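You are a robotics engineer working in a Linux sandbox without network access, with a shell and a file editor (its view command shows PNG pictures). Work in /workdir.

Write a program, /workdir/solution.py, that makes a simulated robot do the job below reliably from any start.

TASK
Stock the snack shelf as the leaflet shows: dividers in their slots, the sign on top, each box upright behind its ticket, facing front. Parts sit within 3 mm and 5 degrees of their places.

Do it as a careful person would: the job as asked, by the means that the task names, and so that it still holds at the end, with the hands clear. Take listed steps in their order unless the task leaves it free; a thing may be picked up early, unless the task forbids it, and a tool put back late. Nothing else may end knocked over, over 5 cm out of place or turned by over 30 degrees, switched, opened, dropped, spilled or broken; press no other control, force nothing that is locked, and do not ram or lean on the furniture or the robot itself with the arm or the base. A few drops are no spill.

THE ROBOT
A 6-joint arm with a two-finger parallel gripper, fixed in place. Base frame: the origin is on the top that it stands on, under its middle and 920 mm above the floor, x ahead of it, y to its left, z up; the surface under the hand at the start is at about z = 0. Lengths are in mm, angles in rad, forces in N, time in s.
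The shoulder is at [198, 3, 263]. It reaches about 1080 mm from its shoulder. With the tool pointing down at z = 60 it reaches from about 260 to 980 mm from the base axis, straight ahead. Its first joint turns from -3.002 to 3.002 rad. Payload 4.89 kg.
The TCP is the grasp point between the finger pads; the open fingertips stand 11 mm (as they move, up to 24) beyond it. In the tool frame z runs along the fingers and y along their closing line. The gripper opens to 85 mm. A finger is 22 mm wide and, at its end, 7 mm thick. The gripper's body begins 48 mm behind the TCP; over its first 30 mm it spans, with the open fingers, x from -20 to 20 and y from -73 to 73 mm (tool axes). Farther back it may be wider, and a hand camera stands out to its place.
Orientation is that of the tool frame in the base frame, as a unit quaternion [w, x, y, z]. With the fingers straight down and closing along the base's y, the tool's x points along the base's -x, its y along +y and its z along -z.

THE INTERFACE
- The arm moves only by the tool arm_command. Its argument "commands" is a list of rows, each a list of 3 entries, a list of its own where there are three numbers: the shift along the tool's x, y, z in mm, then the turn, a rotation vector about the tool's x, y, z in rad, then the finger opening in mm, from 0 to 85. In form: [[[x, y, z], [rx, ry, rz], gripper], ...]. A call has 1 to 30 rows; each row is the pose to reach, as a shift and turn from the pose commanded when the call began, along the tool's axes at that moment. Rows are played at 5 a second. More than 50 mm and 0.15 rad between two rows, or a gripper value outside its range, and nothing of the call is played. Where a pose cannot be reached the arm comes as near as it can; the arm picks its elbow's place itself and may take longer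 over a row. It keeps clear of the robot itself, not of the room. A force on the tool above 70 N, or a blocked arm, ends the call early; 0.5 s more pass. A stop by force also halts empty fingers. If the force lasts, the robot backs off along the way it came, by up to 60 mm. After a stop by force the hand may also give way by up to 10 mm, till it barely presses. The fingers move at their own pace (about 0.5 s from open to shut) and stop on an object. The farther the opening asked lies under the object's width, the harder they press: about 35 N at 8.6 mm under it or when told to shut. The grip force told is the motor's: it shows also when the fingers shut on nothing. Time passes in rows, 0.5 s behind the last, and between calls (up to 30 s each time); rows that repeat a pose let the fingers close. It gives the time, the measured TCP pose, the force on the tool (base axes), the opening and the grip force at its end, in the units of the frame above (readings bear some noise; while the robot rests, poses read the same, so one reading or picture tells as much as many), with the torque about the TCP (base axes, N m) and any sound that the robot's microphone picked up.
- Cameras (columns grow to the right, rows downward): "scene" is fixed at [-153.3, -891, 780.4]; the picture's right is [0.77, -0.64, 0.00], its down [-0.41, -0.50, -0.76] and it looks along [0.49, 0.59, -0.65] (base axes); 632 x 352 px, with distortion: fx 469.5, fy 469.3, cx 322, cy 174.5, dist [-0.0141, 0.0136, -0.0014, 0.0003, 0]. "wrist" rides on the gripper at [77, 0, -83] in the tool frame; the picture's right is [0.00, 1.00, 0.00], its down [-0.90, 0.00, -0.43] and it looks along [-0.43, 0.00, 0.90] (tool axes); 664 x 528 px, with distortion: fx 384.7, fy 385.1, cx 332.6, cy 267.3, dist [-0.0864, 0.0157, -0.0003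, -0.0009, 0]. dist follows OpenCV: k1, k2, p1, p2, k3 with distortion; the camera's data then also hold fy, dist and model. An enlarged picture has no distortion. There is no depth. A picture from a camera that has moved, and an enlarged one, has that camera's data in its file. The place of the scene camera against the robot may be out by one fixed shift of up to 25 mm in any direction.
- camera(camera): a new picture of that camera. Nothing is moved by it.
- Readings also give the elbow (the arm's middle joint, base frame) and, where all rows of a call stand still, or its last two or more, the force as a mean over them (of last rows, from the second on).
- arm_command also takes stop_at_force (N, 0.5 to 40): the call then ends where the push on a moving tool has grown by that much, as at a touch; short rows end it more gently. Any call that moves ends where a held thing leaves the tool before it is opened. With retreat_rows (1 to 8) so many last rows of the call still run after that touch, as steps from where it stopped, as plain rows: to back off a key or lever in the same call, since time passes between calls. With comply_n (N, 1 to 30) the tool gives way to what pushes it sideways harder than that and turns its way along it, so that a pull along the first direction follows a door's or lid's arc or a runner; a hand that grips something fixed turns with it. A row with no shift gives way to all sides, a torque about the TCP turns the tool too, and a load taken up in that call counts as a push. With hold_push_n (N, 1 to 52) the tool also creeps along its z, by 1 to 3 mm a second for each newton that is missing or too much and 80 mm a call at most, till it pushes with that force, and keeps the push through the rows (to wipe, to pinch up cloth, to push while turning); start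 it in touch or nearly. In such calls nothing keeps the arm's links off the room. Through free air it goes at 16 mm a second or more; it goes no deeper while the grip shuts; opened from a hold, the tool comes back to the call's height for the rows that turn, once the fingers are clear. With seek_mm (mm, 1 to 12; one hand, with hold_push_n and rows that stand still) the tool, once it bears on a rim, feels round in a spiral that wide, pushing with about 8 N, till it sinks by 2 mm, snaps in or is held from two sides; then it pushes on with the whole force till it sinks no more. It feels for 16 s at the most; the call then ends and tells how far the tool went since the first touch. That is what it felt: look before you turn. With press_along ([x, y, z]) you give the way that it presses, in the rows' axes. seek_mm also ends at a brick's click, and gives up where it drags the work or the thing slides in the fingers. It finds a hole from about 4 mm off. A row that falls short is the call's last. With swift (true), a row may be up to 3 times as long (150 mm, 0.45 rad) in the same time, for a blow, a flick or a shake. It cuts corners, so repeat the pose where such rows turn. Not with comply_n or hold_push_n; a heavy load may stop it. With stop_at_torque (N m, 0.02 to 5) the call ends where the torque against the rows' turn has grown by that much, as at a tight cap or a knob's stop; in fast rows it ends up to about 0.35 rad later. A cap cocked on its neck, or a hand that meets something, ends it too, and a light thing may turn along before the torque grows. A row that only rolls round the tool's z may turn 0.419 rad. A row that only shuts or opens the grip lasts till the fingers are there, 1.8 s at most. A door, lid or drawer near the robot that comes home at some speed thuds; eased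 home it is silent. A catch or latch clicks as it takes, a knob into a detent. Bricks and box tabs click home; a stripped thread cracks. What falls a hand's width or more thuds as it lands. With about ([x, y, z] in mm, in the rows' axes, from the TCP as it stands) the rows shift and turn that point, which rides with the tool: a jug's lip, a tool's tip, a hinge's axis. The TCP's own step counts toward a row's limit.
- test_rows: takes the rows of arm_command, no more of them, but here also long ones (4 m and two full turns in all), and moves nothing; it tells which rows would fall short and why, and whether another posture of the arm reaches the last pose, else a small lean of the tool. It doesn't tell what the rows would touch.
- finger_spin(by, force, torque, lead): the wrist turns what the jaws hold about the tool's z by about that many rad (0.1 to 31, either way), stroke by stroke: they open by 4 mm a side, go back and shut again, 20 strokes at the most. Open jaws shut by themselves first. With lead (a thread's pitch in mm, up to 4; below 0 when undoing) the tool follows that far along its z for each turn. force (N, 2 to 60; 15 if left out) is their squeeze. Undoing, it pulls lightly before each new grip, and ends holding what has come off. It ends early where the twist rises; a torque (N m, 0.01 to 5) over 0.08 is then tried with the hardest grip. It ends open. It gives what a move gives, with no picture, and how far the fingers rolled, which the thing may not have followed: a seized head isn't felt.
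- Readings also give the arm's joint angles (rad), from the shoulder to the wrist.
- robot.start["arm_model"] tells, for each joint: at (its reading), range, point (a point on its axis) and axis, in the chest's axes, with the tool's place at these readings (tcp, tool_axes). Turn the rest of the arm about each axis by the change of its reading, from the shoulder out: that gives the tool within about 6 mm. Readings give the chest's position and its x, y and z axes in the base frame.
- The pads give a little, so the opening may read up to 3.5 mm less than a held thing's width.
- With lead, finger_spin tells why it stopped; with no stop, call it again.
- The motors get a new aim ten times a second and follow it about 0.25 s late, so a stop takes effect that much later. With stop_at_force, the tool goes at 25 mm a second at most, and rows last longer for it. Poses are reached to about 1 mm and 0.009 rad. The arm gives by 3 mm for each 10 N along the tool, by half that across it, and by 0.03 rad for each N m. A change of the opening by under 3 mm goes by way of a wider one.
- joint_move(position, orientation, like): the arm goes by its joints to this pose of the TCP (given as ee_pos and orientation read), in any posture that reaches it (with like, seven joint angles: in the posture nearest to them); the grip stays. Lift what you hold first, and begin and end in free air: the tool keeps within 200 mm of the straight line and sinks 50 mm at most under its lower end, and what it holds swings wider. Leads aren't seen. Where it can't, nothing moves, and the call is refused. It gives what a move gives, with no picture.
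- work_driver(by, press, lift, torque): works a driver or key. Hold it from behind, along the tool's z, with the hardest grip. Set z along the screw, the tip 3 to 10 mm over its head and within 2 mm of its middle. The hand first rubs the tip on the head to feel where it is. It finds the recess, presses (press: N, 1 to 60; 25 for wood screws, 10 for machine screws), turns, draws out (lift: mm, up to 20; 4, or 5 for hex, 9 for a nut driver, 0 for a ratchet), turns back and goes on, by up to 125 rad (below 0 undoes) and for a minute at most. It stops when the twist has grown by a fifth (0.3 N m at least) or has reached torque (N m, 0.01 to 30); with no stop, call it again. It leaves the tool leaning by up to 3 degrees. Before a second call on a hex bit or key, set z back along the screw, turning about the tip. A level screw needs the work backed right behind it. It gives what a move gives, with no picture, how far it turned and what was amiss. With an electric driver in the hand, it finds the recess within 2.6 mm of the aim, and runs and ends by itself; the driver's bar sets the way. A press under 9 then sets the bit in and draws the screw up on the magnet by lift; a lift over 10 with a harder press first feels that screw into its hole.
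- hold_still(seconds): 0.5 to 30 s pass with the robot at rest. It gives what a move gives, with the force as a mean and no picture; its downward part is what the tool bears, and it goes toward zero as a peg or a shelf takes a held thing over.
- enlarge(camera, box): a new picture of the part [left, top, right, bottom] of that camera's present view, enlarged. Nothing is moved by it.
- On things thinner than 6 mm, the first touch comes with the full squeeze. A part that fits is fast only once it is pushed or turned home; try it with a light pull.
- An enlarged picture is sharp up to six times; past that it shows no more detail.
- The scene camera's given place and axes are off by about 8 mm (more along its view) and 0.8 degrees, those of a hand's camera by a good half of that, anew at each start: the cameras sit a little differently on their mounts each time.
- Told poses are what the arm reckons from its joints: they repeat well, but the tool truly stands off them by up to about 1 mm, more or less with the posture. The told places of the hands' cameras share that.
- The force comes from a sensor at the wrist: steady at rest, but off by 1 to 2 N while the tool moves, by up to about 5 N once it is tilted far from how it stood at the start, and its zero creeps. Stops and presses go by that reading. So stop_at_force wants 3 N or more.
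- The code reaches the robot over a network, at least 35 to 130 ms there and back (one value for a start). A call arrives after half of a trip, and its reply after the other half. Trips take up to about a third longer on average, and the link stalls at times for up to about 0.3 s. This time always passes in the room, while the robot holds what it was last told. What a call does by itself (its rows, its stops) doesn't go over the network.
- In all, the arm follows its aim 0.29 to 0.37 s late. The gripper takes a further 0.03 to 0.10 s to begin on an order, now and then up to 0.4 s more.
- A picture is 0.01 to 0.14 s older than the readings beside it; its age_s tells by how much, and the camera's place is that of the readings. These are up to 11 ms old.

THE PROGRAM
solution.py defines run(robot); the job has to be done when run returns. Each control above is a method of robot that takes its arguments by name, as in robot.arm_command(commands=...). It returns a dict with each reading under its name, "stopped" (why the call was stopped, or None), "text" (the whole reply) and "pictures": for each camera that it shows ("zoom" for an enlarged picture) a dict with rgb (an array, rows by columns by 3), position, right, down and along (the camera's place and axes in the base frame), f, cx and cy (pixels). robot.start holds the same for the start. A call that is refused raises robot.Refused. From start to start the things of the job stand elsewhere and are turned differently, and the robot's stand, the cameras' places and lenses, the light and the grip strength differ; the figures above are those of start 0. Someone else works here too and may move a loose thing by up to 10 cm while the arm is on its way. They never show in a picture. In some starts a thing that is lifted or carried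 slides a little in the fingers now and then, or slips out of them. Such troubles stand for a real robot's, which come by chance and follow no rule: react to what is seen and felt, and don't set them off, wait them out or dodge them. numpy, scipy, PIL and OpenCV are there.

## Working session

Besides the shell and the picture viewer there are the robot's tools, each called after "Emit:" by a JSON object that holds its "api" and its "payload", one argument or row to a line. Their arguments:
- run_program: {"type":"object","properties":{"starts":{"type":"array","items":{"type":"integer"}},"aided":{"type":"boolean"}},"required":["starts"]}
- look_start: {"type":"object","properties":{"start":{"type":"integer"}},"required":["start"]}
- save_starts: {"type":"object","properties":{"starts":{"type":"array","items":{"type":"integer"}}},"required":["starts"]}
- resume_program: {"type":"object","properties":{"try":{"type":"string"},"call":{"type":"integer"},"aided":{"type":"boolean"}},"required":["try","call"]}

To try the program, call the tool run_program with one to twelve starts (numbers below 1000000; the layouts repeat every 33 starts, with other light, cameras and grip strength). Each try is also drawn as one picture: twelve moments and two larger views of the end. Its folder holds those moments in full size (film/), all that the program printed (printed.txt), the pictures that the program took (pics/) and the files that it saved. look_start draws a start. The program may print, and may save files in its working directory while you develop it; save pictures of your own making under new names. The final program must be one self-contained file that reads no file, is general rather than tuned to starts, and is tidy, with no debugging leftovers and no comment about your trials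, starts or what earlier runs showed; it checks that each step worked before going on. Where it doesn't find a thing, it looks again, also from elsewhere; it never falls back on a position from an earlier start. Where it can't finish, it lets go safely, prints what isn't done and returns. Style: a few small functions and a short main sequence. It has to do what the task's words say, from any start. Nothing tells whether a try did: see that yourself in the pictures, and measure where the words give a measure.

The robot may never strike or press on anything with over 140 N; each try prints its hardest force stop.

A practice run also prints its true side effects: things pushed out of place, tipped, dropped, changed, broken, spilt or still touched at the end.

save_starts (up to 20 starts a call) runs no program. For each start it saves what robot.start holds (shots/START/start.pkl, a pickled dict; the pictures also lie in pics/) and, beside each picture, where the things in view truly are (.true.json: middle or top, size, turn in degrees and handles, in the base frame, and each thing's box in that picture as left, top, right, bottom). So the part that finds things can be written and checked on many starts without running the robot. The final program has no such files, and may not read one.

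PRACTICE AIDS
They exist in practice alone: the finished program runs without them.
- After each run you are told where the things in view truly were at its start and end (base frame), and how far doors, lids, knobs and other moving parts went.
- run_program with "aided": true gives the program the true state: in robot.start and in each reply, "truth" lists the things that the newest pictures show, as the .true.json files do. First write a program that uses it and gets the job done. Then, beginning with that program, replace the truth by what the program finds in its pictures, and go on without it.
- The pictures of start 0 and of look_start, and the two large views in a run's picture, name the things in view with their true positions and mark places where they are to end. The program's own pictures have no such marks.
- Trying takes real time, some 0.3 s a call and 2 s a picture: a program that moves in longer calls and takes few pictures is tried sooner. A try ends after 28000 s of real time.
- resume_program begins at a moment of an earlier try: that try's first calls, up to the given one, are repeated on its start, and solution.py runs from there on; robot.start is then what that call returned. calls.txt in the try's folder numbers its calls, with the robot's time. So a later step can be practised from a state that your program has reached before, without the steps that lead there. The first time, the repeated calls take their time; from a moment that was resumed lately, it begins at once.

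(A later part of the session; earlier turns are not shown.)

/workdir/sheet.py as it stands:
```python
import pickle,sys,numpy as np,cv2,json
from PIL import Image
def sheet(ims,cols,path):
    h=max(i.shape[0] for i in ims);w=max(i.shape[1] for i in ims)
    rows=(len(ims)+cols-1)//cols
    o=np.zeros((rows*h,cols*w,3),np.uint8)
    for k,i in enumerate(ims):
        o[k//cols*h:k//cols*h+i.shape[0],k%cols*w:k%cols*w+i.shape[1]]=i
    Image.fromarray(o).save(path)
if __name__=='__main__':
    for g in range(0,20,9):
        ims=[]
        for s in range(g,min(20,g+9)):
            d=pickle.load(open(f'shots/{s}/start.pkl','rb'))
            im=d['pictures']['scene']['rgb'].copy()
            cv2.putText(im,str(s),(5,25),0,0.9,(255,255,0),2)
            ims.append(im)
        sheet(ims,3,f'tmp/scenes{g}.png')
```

View /workdir/tmp/a.png

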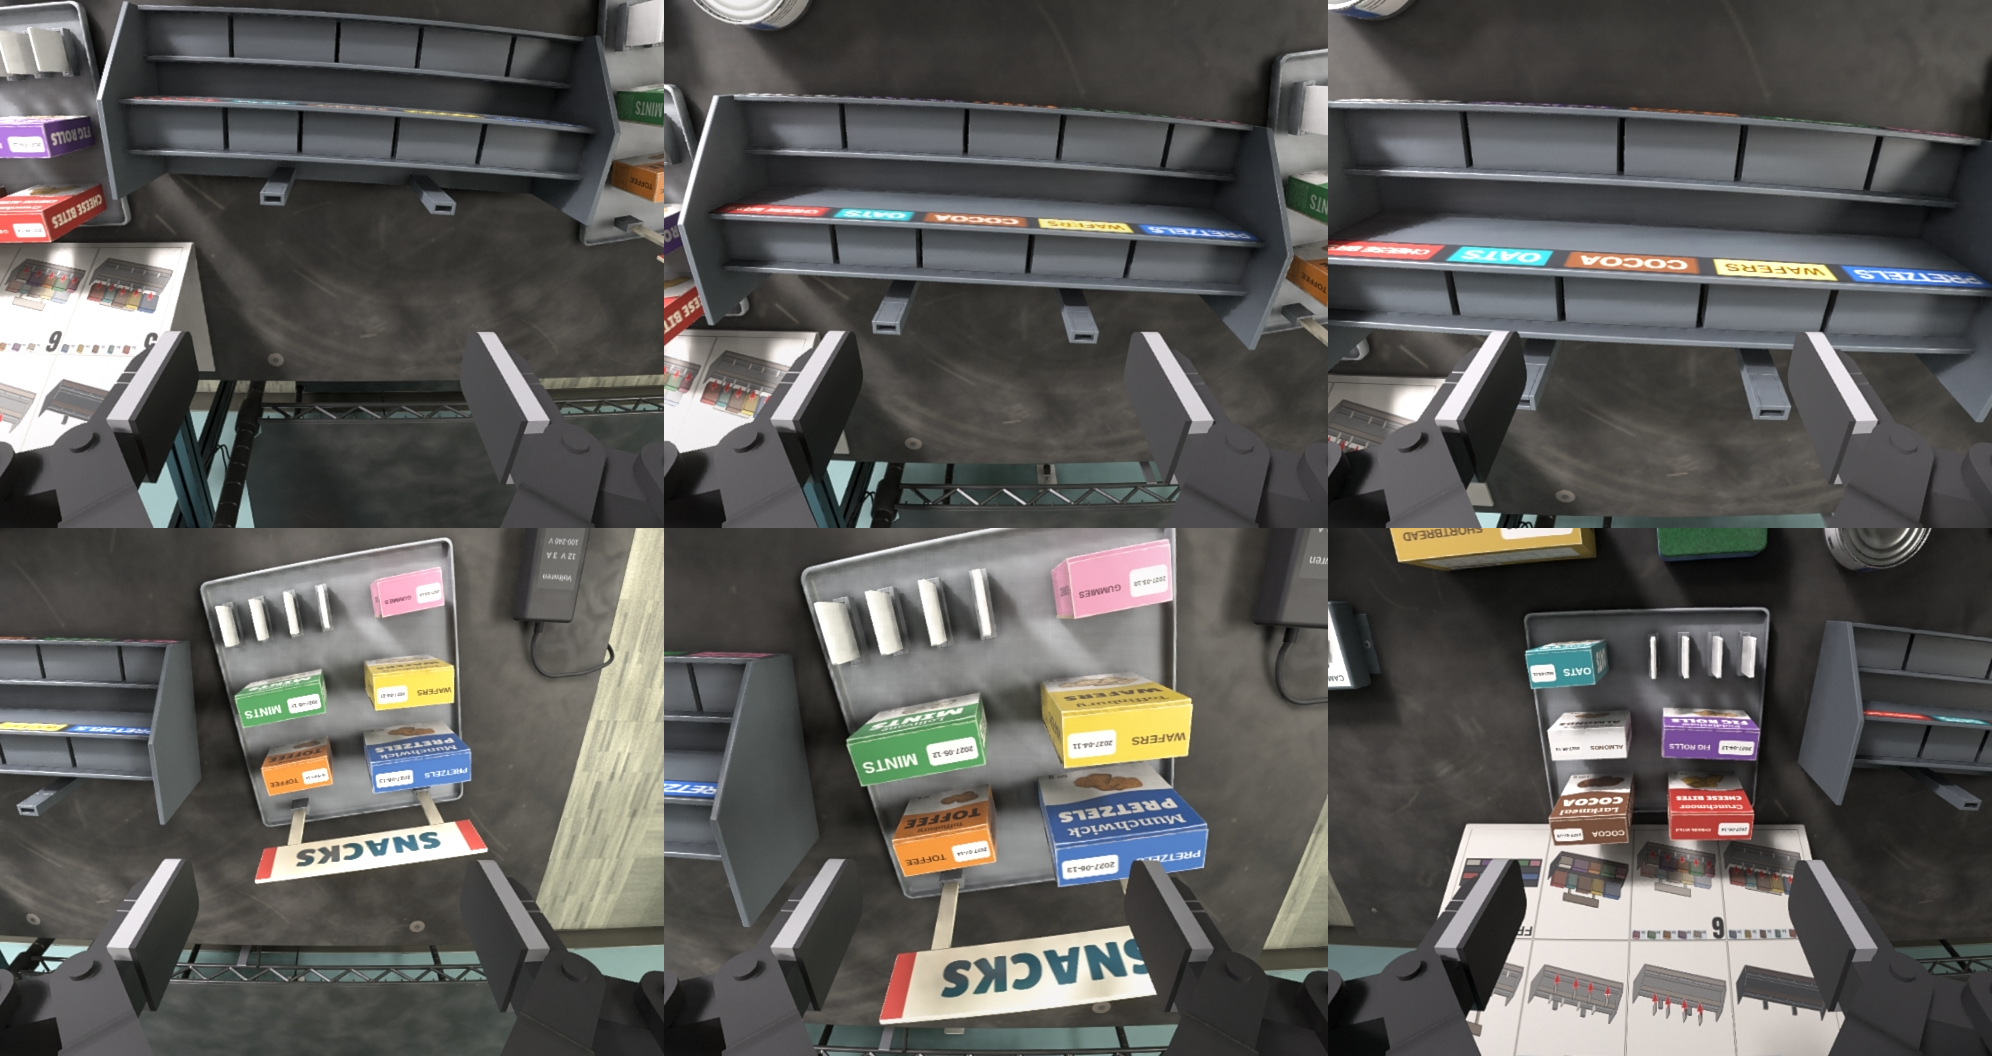

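View /workdir/tmp/b.png

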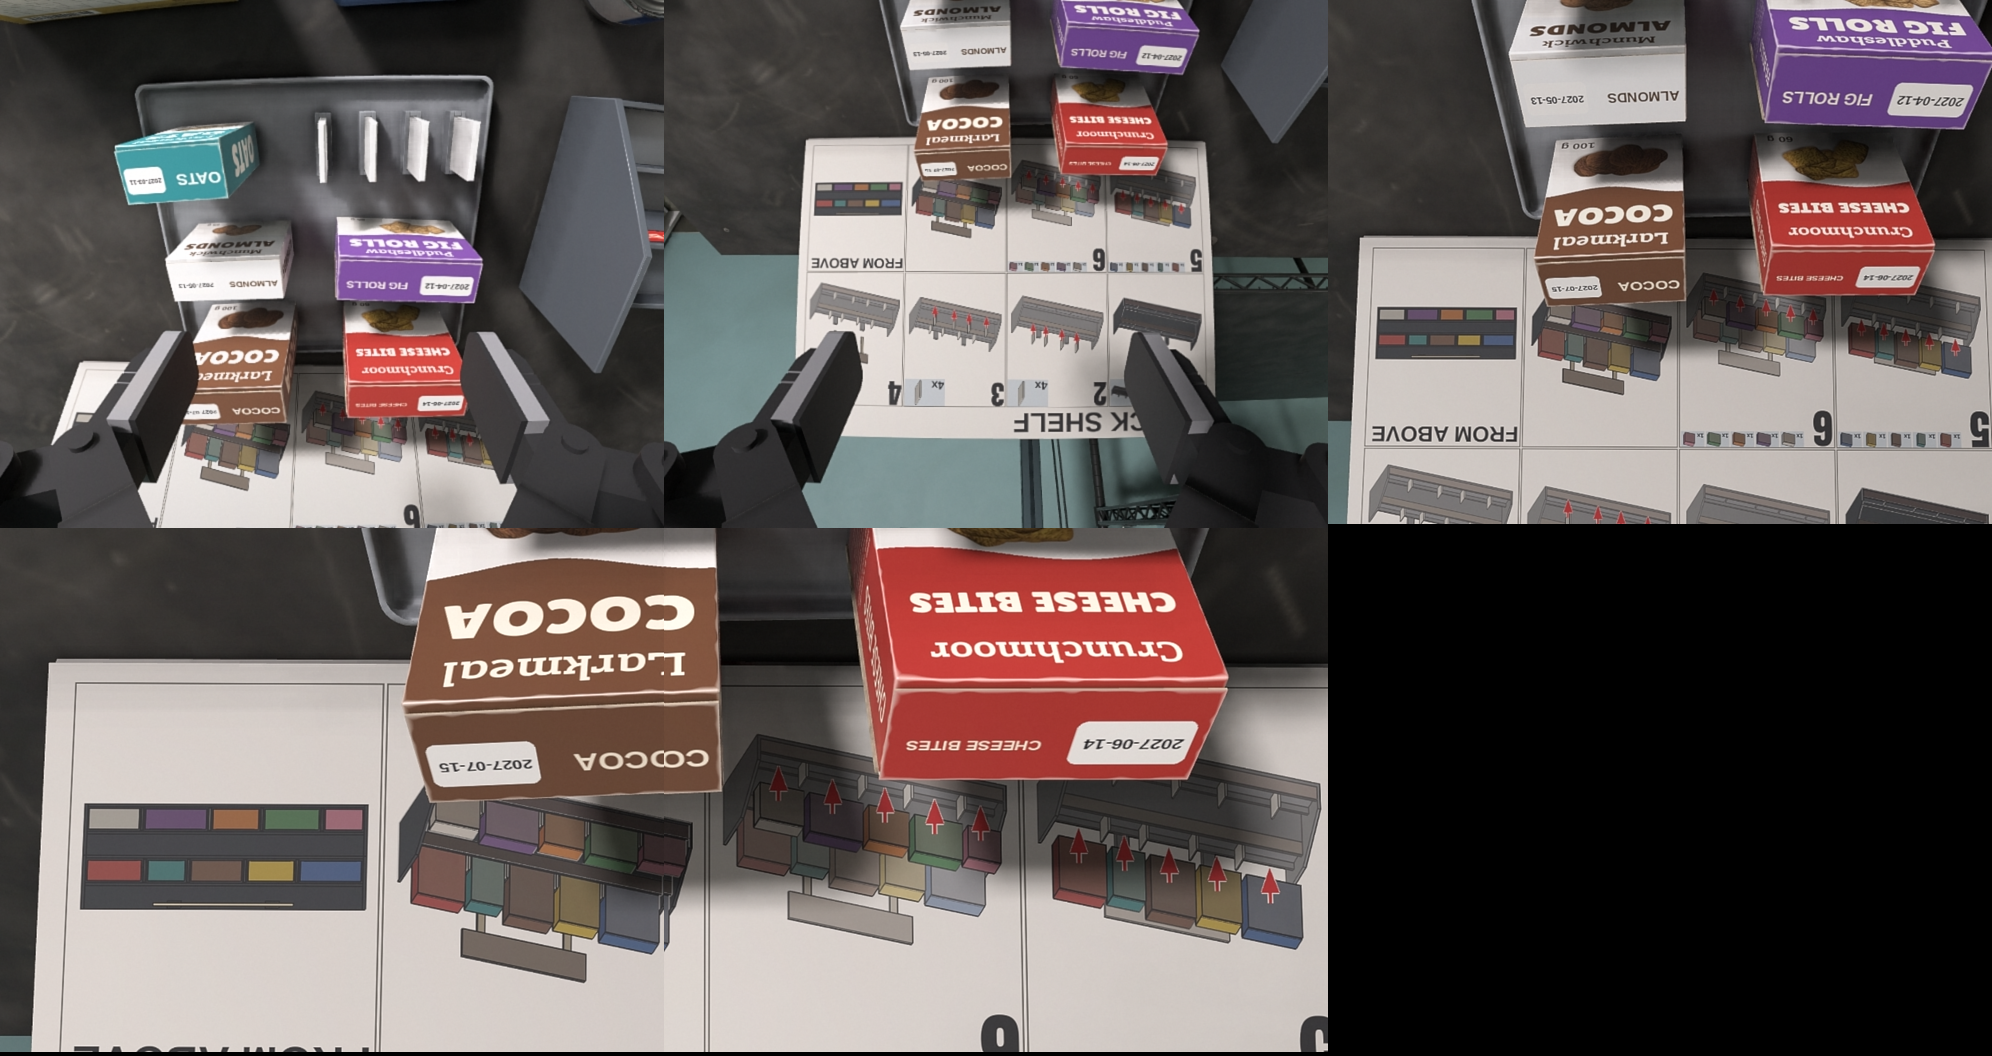

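View /workdir/runs/004_start4/film.png

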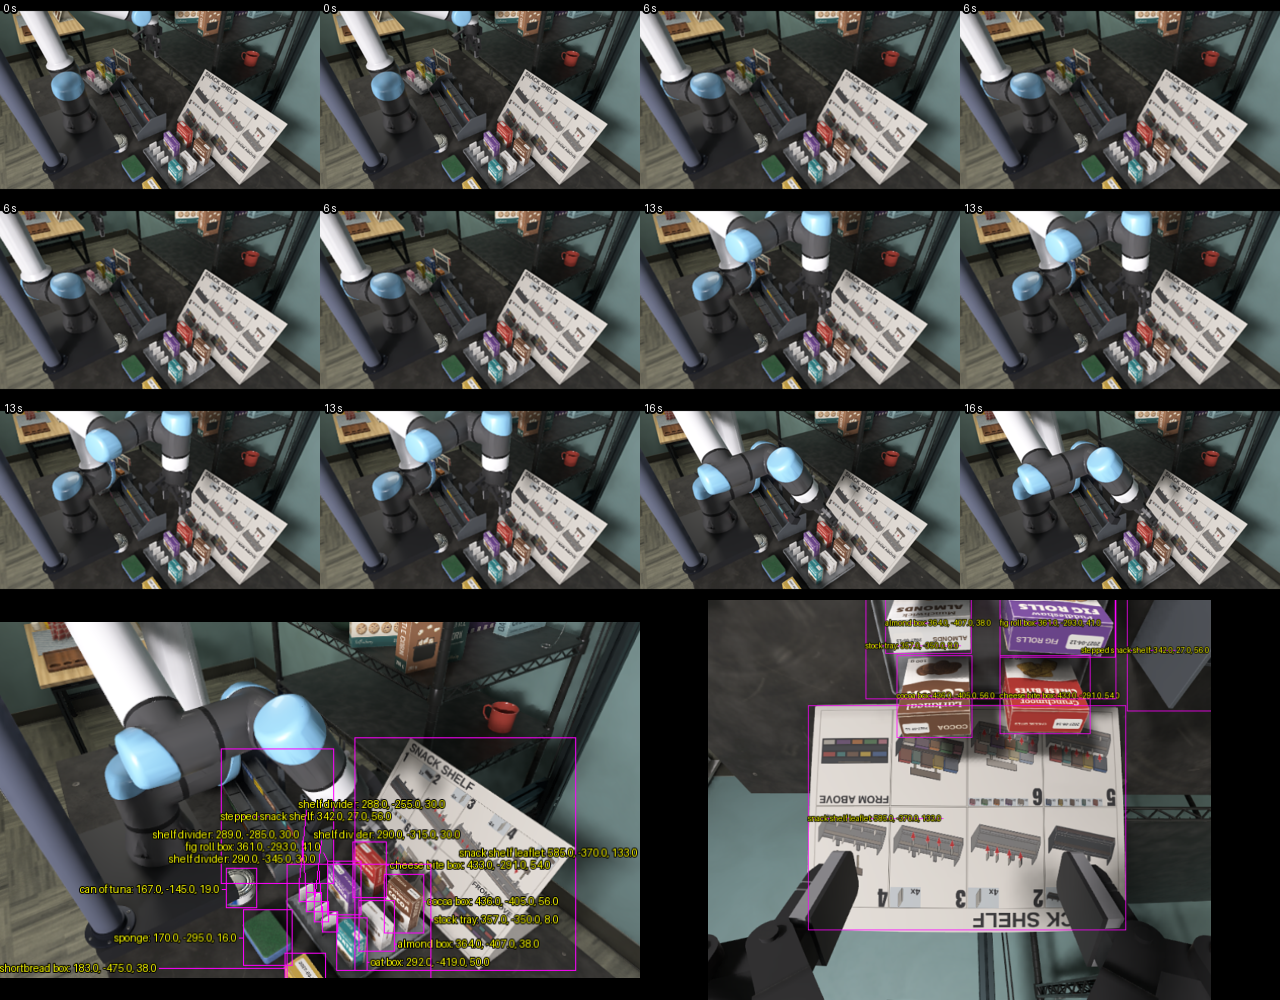

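```bash
cd /workdir; python3 - <<'E'
import pickle
o=pickle.load(open('/workdir/runs/004_start4/a3.pkl','rb'))
print(o.keys())
for t in o['truth']['things'] if isinstance(o['truth'],dict) else o['truth']: print(t)
E
cat > solution.py <<'E'
import numpy as np, pickle
from scipy.spatial.transform import Rotation as Rot
def q2R(q): return Rot.from_quat([q[1],q[2],q[3],q[0]]).as_matrix()
def down(yaw,pitch=0):
    R0=np.diag([-1.,1,-1])
    return Rot.from_euler('z',yaw,degrees=True).as_matrix()@Rot.from_euler('y',-pitch,degrees=True).as_matrix()@R0
class Arm:
    def __init__(s,robot):
        s.r=robot;s.p=np.array(robot.start['ee_pos'],float);s.R=q2R(robot.start['orientation']);s.g=85;s.n=0
    def go(s,p,R,g=None,**kw):
        p=np.array(p,float);g=s.g if g is None else g
        d=s.R.T@(p-s.p);rv=Rot.from_matrix(s.R.T@R).as_rotvec()
        n=int(max(1,np.ceil(np.linalg.norm(d)/45),np.ceil(np.linalg.norm(rv)/0.14)))
        rows=[[list(d*k/n),list(rv*k/n),g] for k in range(1,n+1)]
        t=s.r.test_rows(commands=rows); print('test',t['text'][:200])
        o=s.r.arm_command(commands=rows,**kw);s.p=p;s.R=R;s.g=g
        print(o['ee_pos'],o['joint angles'],o['stopped'])
        return o
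    def shot(s,name,zoom=None):
        o=s.r.camera(camera='wrist') if zoom is None else s.r.enlarge(camera='wrist',box=zoom)
        pickle.dump(o,open(name+'.pkl','wb'))
def run(robot):
    a=Arm(robot)
    a.go([400,-380,330],down(0),85)
    a.go([420,-370,330],down(0,22),85);a.shot('l0')
    a.go([440,-370,330],down(0,5),85);a.shot('l1')
    a.go([470,-370,310],down(0,12),85);a.shot('l2')
    a.shot('l3',[0,100,332,364]);a.shot('l4',[332,100,664,364])
    a.go([400,-370,350],down(0,0),85)
    a.go([330,30,300],down(0,0),85)
    a.go([300,30,170],down(0,25),85);a.shot('s0');a.shot('s1',[20,100,320,340]);a.shot('s2',[340,100,640,340])
    a.go([400,30,250],down(0,-20),85);a.shot('s3');a.shot('s4',[20,100,320,340])
    a.go([400,-100,200],down(0,-20),85);a.shot('s5')
    a.go([400,0,260],down(-60,0),85)
    a.go([350,0,200],down(-90,10),85);a.shot('s6')
    a.go([350,30,300],down(0,0),85)
    a.go([330,330,300],down(0,0),85)
    a.go([300,320,130],down(10,0),85);a.shot('d0');a.shot('d1',[200,0,460,200])
    a.go([300,320,200],down(10,0),85)
    a.go([300,320,200],down(90,0),85)
    a.go([255,290,120],down(100,15),85);a.shot('d2');a.shot('d3',[200,100,460,300])
    a.go([300,320,250],down(90,0),85)
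    a.go([420,400,250],down(10,0),85)
    a.go([440,410,200],down(10,0),85);a.shot('g0')
    a.go([440,410,280],down(10,0),85)
    a.go([460,310,200],down(90,10),85);a.shot('g1');a.shot('g2',[200,100,460,300])
    a.go([460,310,300],down(90,0),85)
E
```

```text
dict_keys(['stopped', 'text', 'taken', 'truth', 'pictures'])
{'name': 'stepped snack shelf', 'centre': [342.0, 27.0, 56.0], 'size': [406.0, 153.0, 112.0], 'yaw': -93.0, 'tilt': 0, 'foot_top_z': [0.0, 112.0]}
{'name': 'gummy box', 'centre': [234.0, 445.0, 34.0], 'size': [54.0, 30.0, 60.0], 'yaw': -78.0, 'tilt': 0, 'foot_top_z': [4.0, 64.0]}
{'name': 'shelf divider', 'centre': [247.0, 372.0, 30.0], 'size': [4.0, 34.0, 52.0], 'yaw': -80.0, 'tilt': 0, 'foot_top_z': [4.0, 56.0]}
{'name': 'mint box', 'centre': [326.0, 334.0, 39.0], 'size': [78.0, 30.0, 70.0], 'yaw': -79.0, 'tilt': 0, 'foot_top_z': [4.0, 74.0]}
{'name': 'shelf divider', 'centre': [252.0, 342.0, 30.0], 'size': [4.0, 34.0, 52.0], 'yaw': -80.0, 'tilt': 0, 'foot_top_z': [4.0, 56.0]}
{'name': 'toffee box', 'centre': [397.0, 346.0, 37.0], 'size': [66.0, 30.0, 66.0], 'yaw': -78.0, 'tilt': 0, 'foot_top_z': [4.0, 70.0]}
{'name': 'shelf divider', 'centre': [290.0, -345.0, 30.0], 'size': [4.0, 34.0, 52.0], 'yaw': -89.0, 'tilt': 0, 'foot_top_z': [4.0, 56.0]}
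{'name': 'fig roll box', 'centre': [361.0, -293.0, 41.0], 'size': [88.0, 30.0, 74.0], 'yaw': -92.0, 'tilt': 0, 'foot_top_z': [4.0, 78.0]}
{'name': 'shelf divider', 'centre': [290.0, -315.0, 30.0], 'size': [4.0, 34.0, 52.0], 'yaw': -89.0, 'tilt': 0, 'foot_top_z': [4.0, 56.0]}
{'name': 'almond box', 'centre': [364.0, -407.0, 38.0], 'size': [72.0, 30.0, 68.0], 'yaw': -88.0, 'tilt': 0, 'foot_top_z': [4.0, 72.0]}
{'name': 'pretzel box', 'centre': [378.0, 458.0, 54.0], 'size': [88.0, 30.0, 100.0], 'yaw': -81.0, 'tilt': 0, 'foot_top_z': [4.0, 104.0]}
{'name': 'shelf divider', 'centre': [257.0, 313.0, 30.0], 'size': [4.0, 34.0, 52.0], 'yaw': -80.0, 'tilt': 0, 'foot_top_z': [4.0, 56.0]}
{'name': 'wafer box', 'centre': [307.0, 446.0, 52.0], 'size': [66.0, 30.0, 96.0], 'yaw': -83.0, 'tilt': 0, 'foot_top_z': [4.0, 100.0]}
{'name': 'shelf divider', 'centre': [262.0, 283.0, 30.0], 'size': [4.0, 34.0, 52.0], 'yaw': -80.0, 'tilt': 0, 'foot_top_z': [4.0, 56.0]}
{'name': 'cocoa box', 'centre': [436.0, -405.0, 56.0], 'size': [72.0, 30.0, 104.0], 'yaw': -87.0, 'tilt': 0, 'foot_top_z': [4.0, 108.0]}
{'name': 'shelf divider', 'centre': [289.0, -285.0, 30.0], 'size': [4.0, 34.0, 52.0], 'yaw': -89.0, 'tilt': 0, 'foot_top_z': [4.0, 56.0]}
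```

Emit:
{"api": "run_program", "payload": {
  "starts": [4],
  "aided": true
}}

```text
start 4: the program ran to its end; ended at 44 s after 65 calls; force stops 0; side effects: none; picture: runs/005_start4/film.png
truly, at the start (base frame, mm): stepped snack shelf middle [342.0, 27.0, 56.0], turned -93.0 degrees; gummy box middle [234.0, 445.0, 34.0], turned -78.0 degrees; shelf divider middle [247.0, 372.0, 30.0], turned -80.0 degrees; mint box middle [326.0, 334.0, 39.0], turned -79.0 degrees; shelf divider middle [252.0, 342.0, 30.0], turned -80.0 degrees; toffee box middle [397.0, 346.0, 37.0], turned -78.0 degrees; shelf divider middle [290.0, -345.0, 30.0], turned -89.0 degrees; fig roll box middle [361.0, -293.0, 41.0], turned -92.0 degrees; shelf divider middle [290.0, -315.0, 30.0], turned -89.0 degrees; almond box middle [364.0, -407.0, 38.0], turned -88.0 degrees; pretzel box middle [378.0, 458.0, 54.0], turned -81.0 degrees; shelf divider middle [257.0, 313.0, 30.0], turned -80.0 degrees; wafer box middle [307.0, 446.0, 52.0], turned -83.0 degrees; shelf divider middle [262.0, 283.0, 30.0], turned -80.0 degrees; cocoa box middle [436.0, -405.0, 56.0], turned -87.0 degrees; shelf divider middle [289.0, -285.0, 30.0], turned -89.0 degrees
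truly, at the end (base frame, mm): stepped snack shelf middle [342.0, 27.0, 56.0], turned -93.0 degrees; gummy box middle [234.0, 445.0, 34.0], turned -78.0 degrees; shelf divider middle [247.0, 372.0, 30.0], turned -80.0 degrees; mint box middle [326.0, 334.0, 39.0], turned -79.0 degrees; shelf divider middle [252.0, 342.0, 30.0], turned -80.0 degrees; toffee box middle [397.0, 346.0, 37.0], turned -78.0 degrees; shelf divider middle [290.0, -345.0, 30.0], turned -89.0 degrees; fig roll box middle [361.0, -293.0, 41.0], turned -92.0 degrees; shelf divider middle [290.0, -315.0, 30.0], turned -89.0 degrees; almond box middle [364.0, -407.0, 38.0], turned -88.0 degrees; pretzel box middle [378.0, 458.0, 54.0], turned -81.0 degrees; shelf divider middle [257.0, 313.0, 30.0], turned -80.0 degrees; wafer box middle [307.0, 446.0, 52.0], turned -83.0 degrees; shelf divider middle [262.0, 283.0, 30.0], turned -80.0 degrees; cocoa box middle [436.0, -405.0, 56.0], turned -87.0 degrees; shelf divider middle [289.0, -285.0, 30.0], turned -89.0 degrees
] [-1.107, 0.044, 0.0, 1.826, 1.868, 1.569, -1.107] None
test every row is in reach
[420.4, -370.1, 330.0] [-1.236, -0.058, 0.0, 2.009, 2.082, 1.213, -1.211] None
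test every row is in reach
[440.5, -369.8, 330.2] [-1.061, 0.059, 0.0, 1.822, 1.923, 1.496, -1.059] None
test every row is in reach
[469.7, -369.7, 310.3] [-1.059, 0.087, 0.0, 1.873, 2.059, 1.396, -1.049] None
test every row is in reach
[400.0, -369.5, 349.9] [-1.1, 0.005, 0.0, 1.815, 1.827, 1.566, -1.098] None
test every row is in reach
[329.3, 30.5, 300.5] [-0.401, -0.632, 0.0, 2.367, 1.735, 1.574, -0.4] None
test would fall short: row 3, 4 (row 3: the arm would meet the robot's body; short by 17.0 mm and 0.052 rad; no clear posture reaches the last pose from here; it does with the tool turned by [-0.244, 0.0, 
[311.3, 30.3, 219.3] [-0.625, -0.965, 0.0, 2.73, 1.99, 1.415, -0.607] None
test every row is in reach
[423.6, 30.0, 281.7] [-0.218, 0.031, 0.0, 1.925, 1.456, 1.679, -0.192] None
test every row is in reach
[414.9, -100.7, 232.3] [-0.49, 0.089, 0.0, 2.012, 1.639, 1.803, -0.436] None
test every row is in reach
[424.3, 0.2, 291.1] [-0.339, -0.206, 0.0, 2.124, 1.765, 1.623, 0.709] None
test every row is in reach
[365.2, 0.3, 240.2] [-0.274, -0.304, 0.0, 2.358, 1.946, 1.784, 1.293] None
test every row is in reach
[381.5, 30.2, 338.9] [-0.293, -0.356, 0.0, 2.103, 1.592, 1.621, -0.288] None
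test every row is in reach
[361.2, 330.7, 342.1] [0.485, -0.056, 0.0, 1.862, 1.658, 1.497, 0.482] None
test every row is in reach
[304.5, 319.8, 179.1] [0.527, 0.026, 0.0, 2.257, 2.138, 1.491, 0.346] None
test every row is in reach
[315.8, 319.6, 248.6] [0.513, -0.072, 0.0, 2.135, 1.92, 1.492, 0.332] None
test every row is in reach
[316.0, 319.6, 248.1] [0.515, -0.068, 0.0, 2.131, 1.916, 1.494, -1.068] None
test every row is in reach
[258.0, 290.1, 176.9] [0.335, -0.192, 0.0, 2.499, 2.192, 1.255, -1.407] None
test every row is in reach
[323.8, 320.1, 297.5] [0.504, -0.11, 0.0, 2.032, 1.777, 1.494, -1.068] None
test every row is in reach
[442.3, 400.0, 277.8] [0.529, 0.246, 0.0, 1.702, 1.801, 1.492, 0.346] None
test every row is in reach
[453.4, 410.2, 225.6] [0.534, 0.332, 0.0, 1.733, 1.92, 1.492, 0.349] None
test every row is in reach
[466.4, 409.8, 303.9] [0.522, 0.279, 0.0, 1.587, 1.723, 1.494, 0.337] None
test every row is in reach
[473.5, 309.9, 222.0] [0.278, 0.19, 0.0, 1.953, 2.03, 1.36, -1.292] None
test every row is in reach
[489.3, 309.9, 320.7] [0.344, 0.166, 0.0, 1.682, 1.693, 1.515, -1.236] None
```

```bash
cd /workdir; cat > mk.py <<'E'
import pickle,sys,cv2
from sheet import sheet
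run=sys.argv[1];out=sys.argv[2];cols=int(sys.argv[3])
def L(n):
    im=list(pickle.load(open(f'/workdir/runs/{run}/{n}.pkl','rb'))['pictures'].values())[0]['rgb'][::-1,::-1].copy()
    cv2.putText(im,n,(5,20),0,0.7,(255,255,0),2);return im
sheet([L(n) for n in sys.argv[4:]],cols,f'tmp/{out}.png')
E
python3 mk.py 005_start4 a 2 l0 l2 l3 l4; python3 mk.py 005_start4 b 3 s0 s1 s2 s3 s4 s5 s6;python3 mk.py 005_start4 c 3 d0 d1 d2 d3 g0 g1 g2; grep -m1 "would fall" runs/005_start4/printed.txt
```

```text
test would fall short: row 3, 4 (row 3: the arm would meet the robot's body; short by 17.0 mm and 0.052 rad; no clear posture reaches the last pose from here; it does with the tool turned by [-0.244, 0.0, 
```

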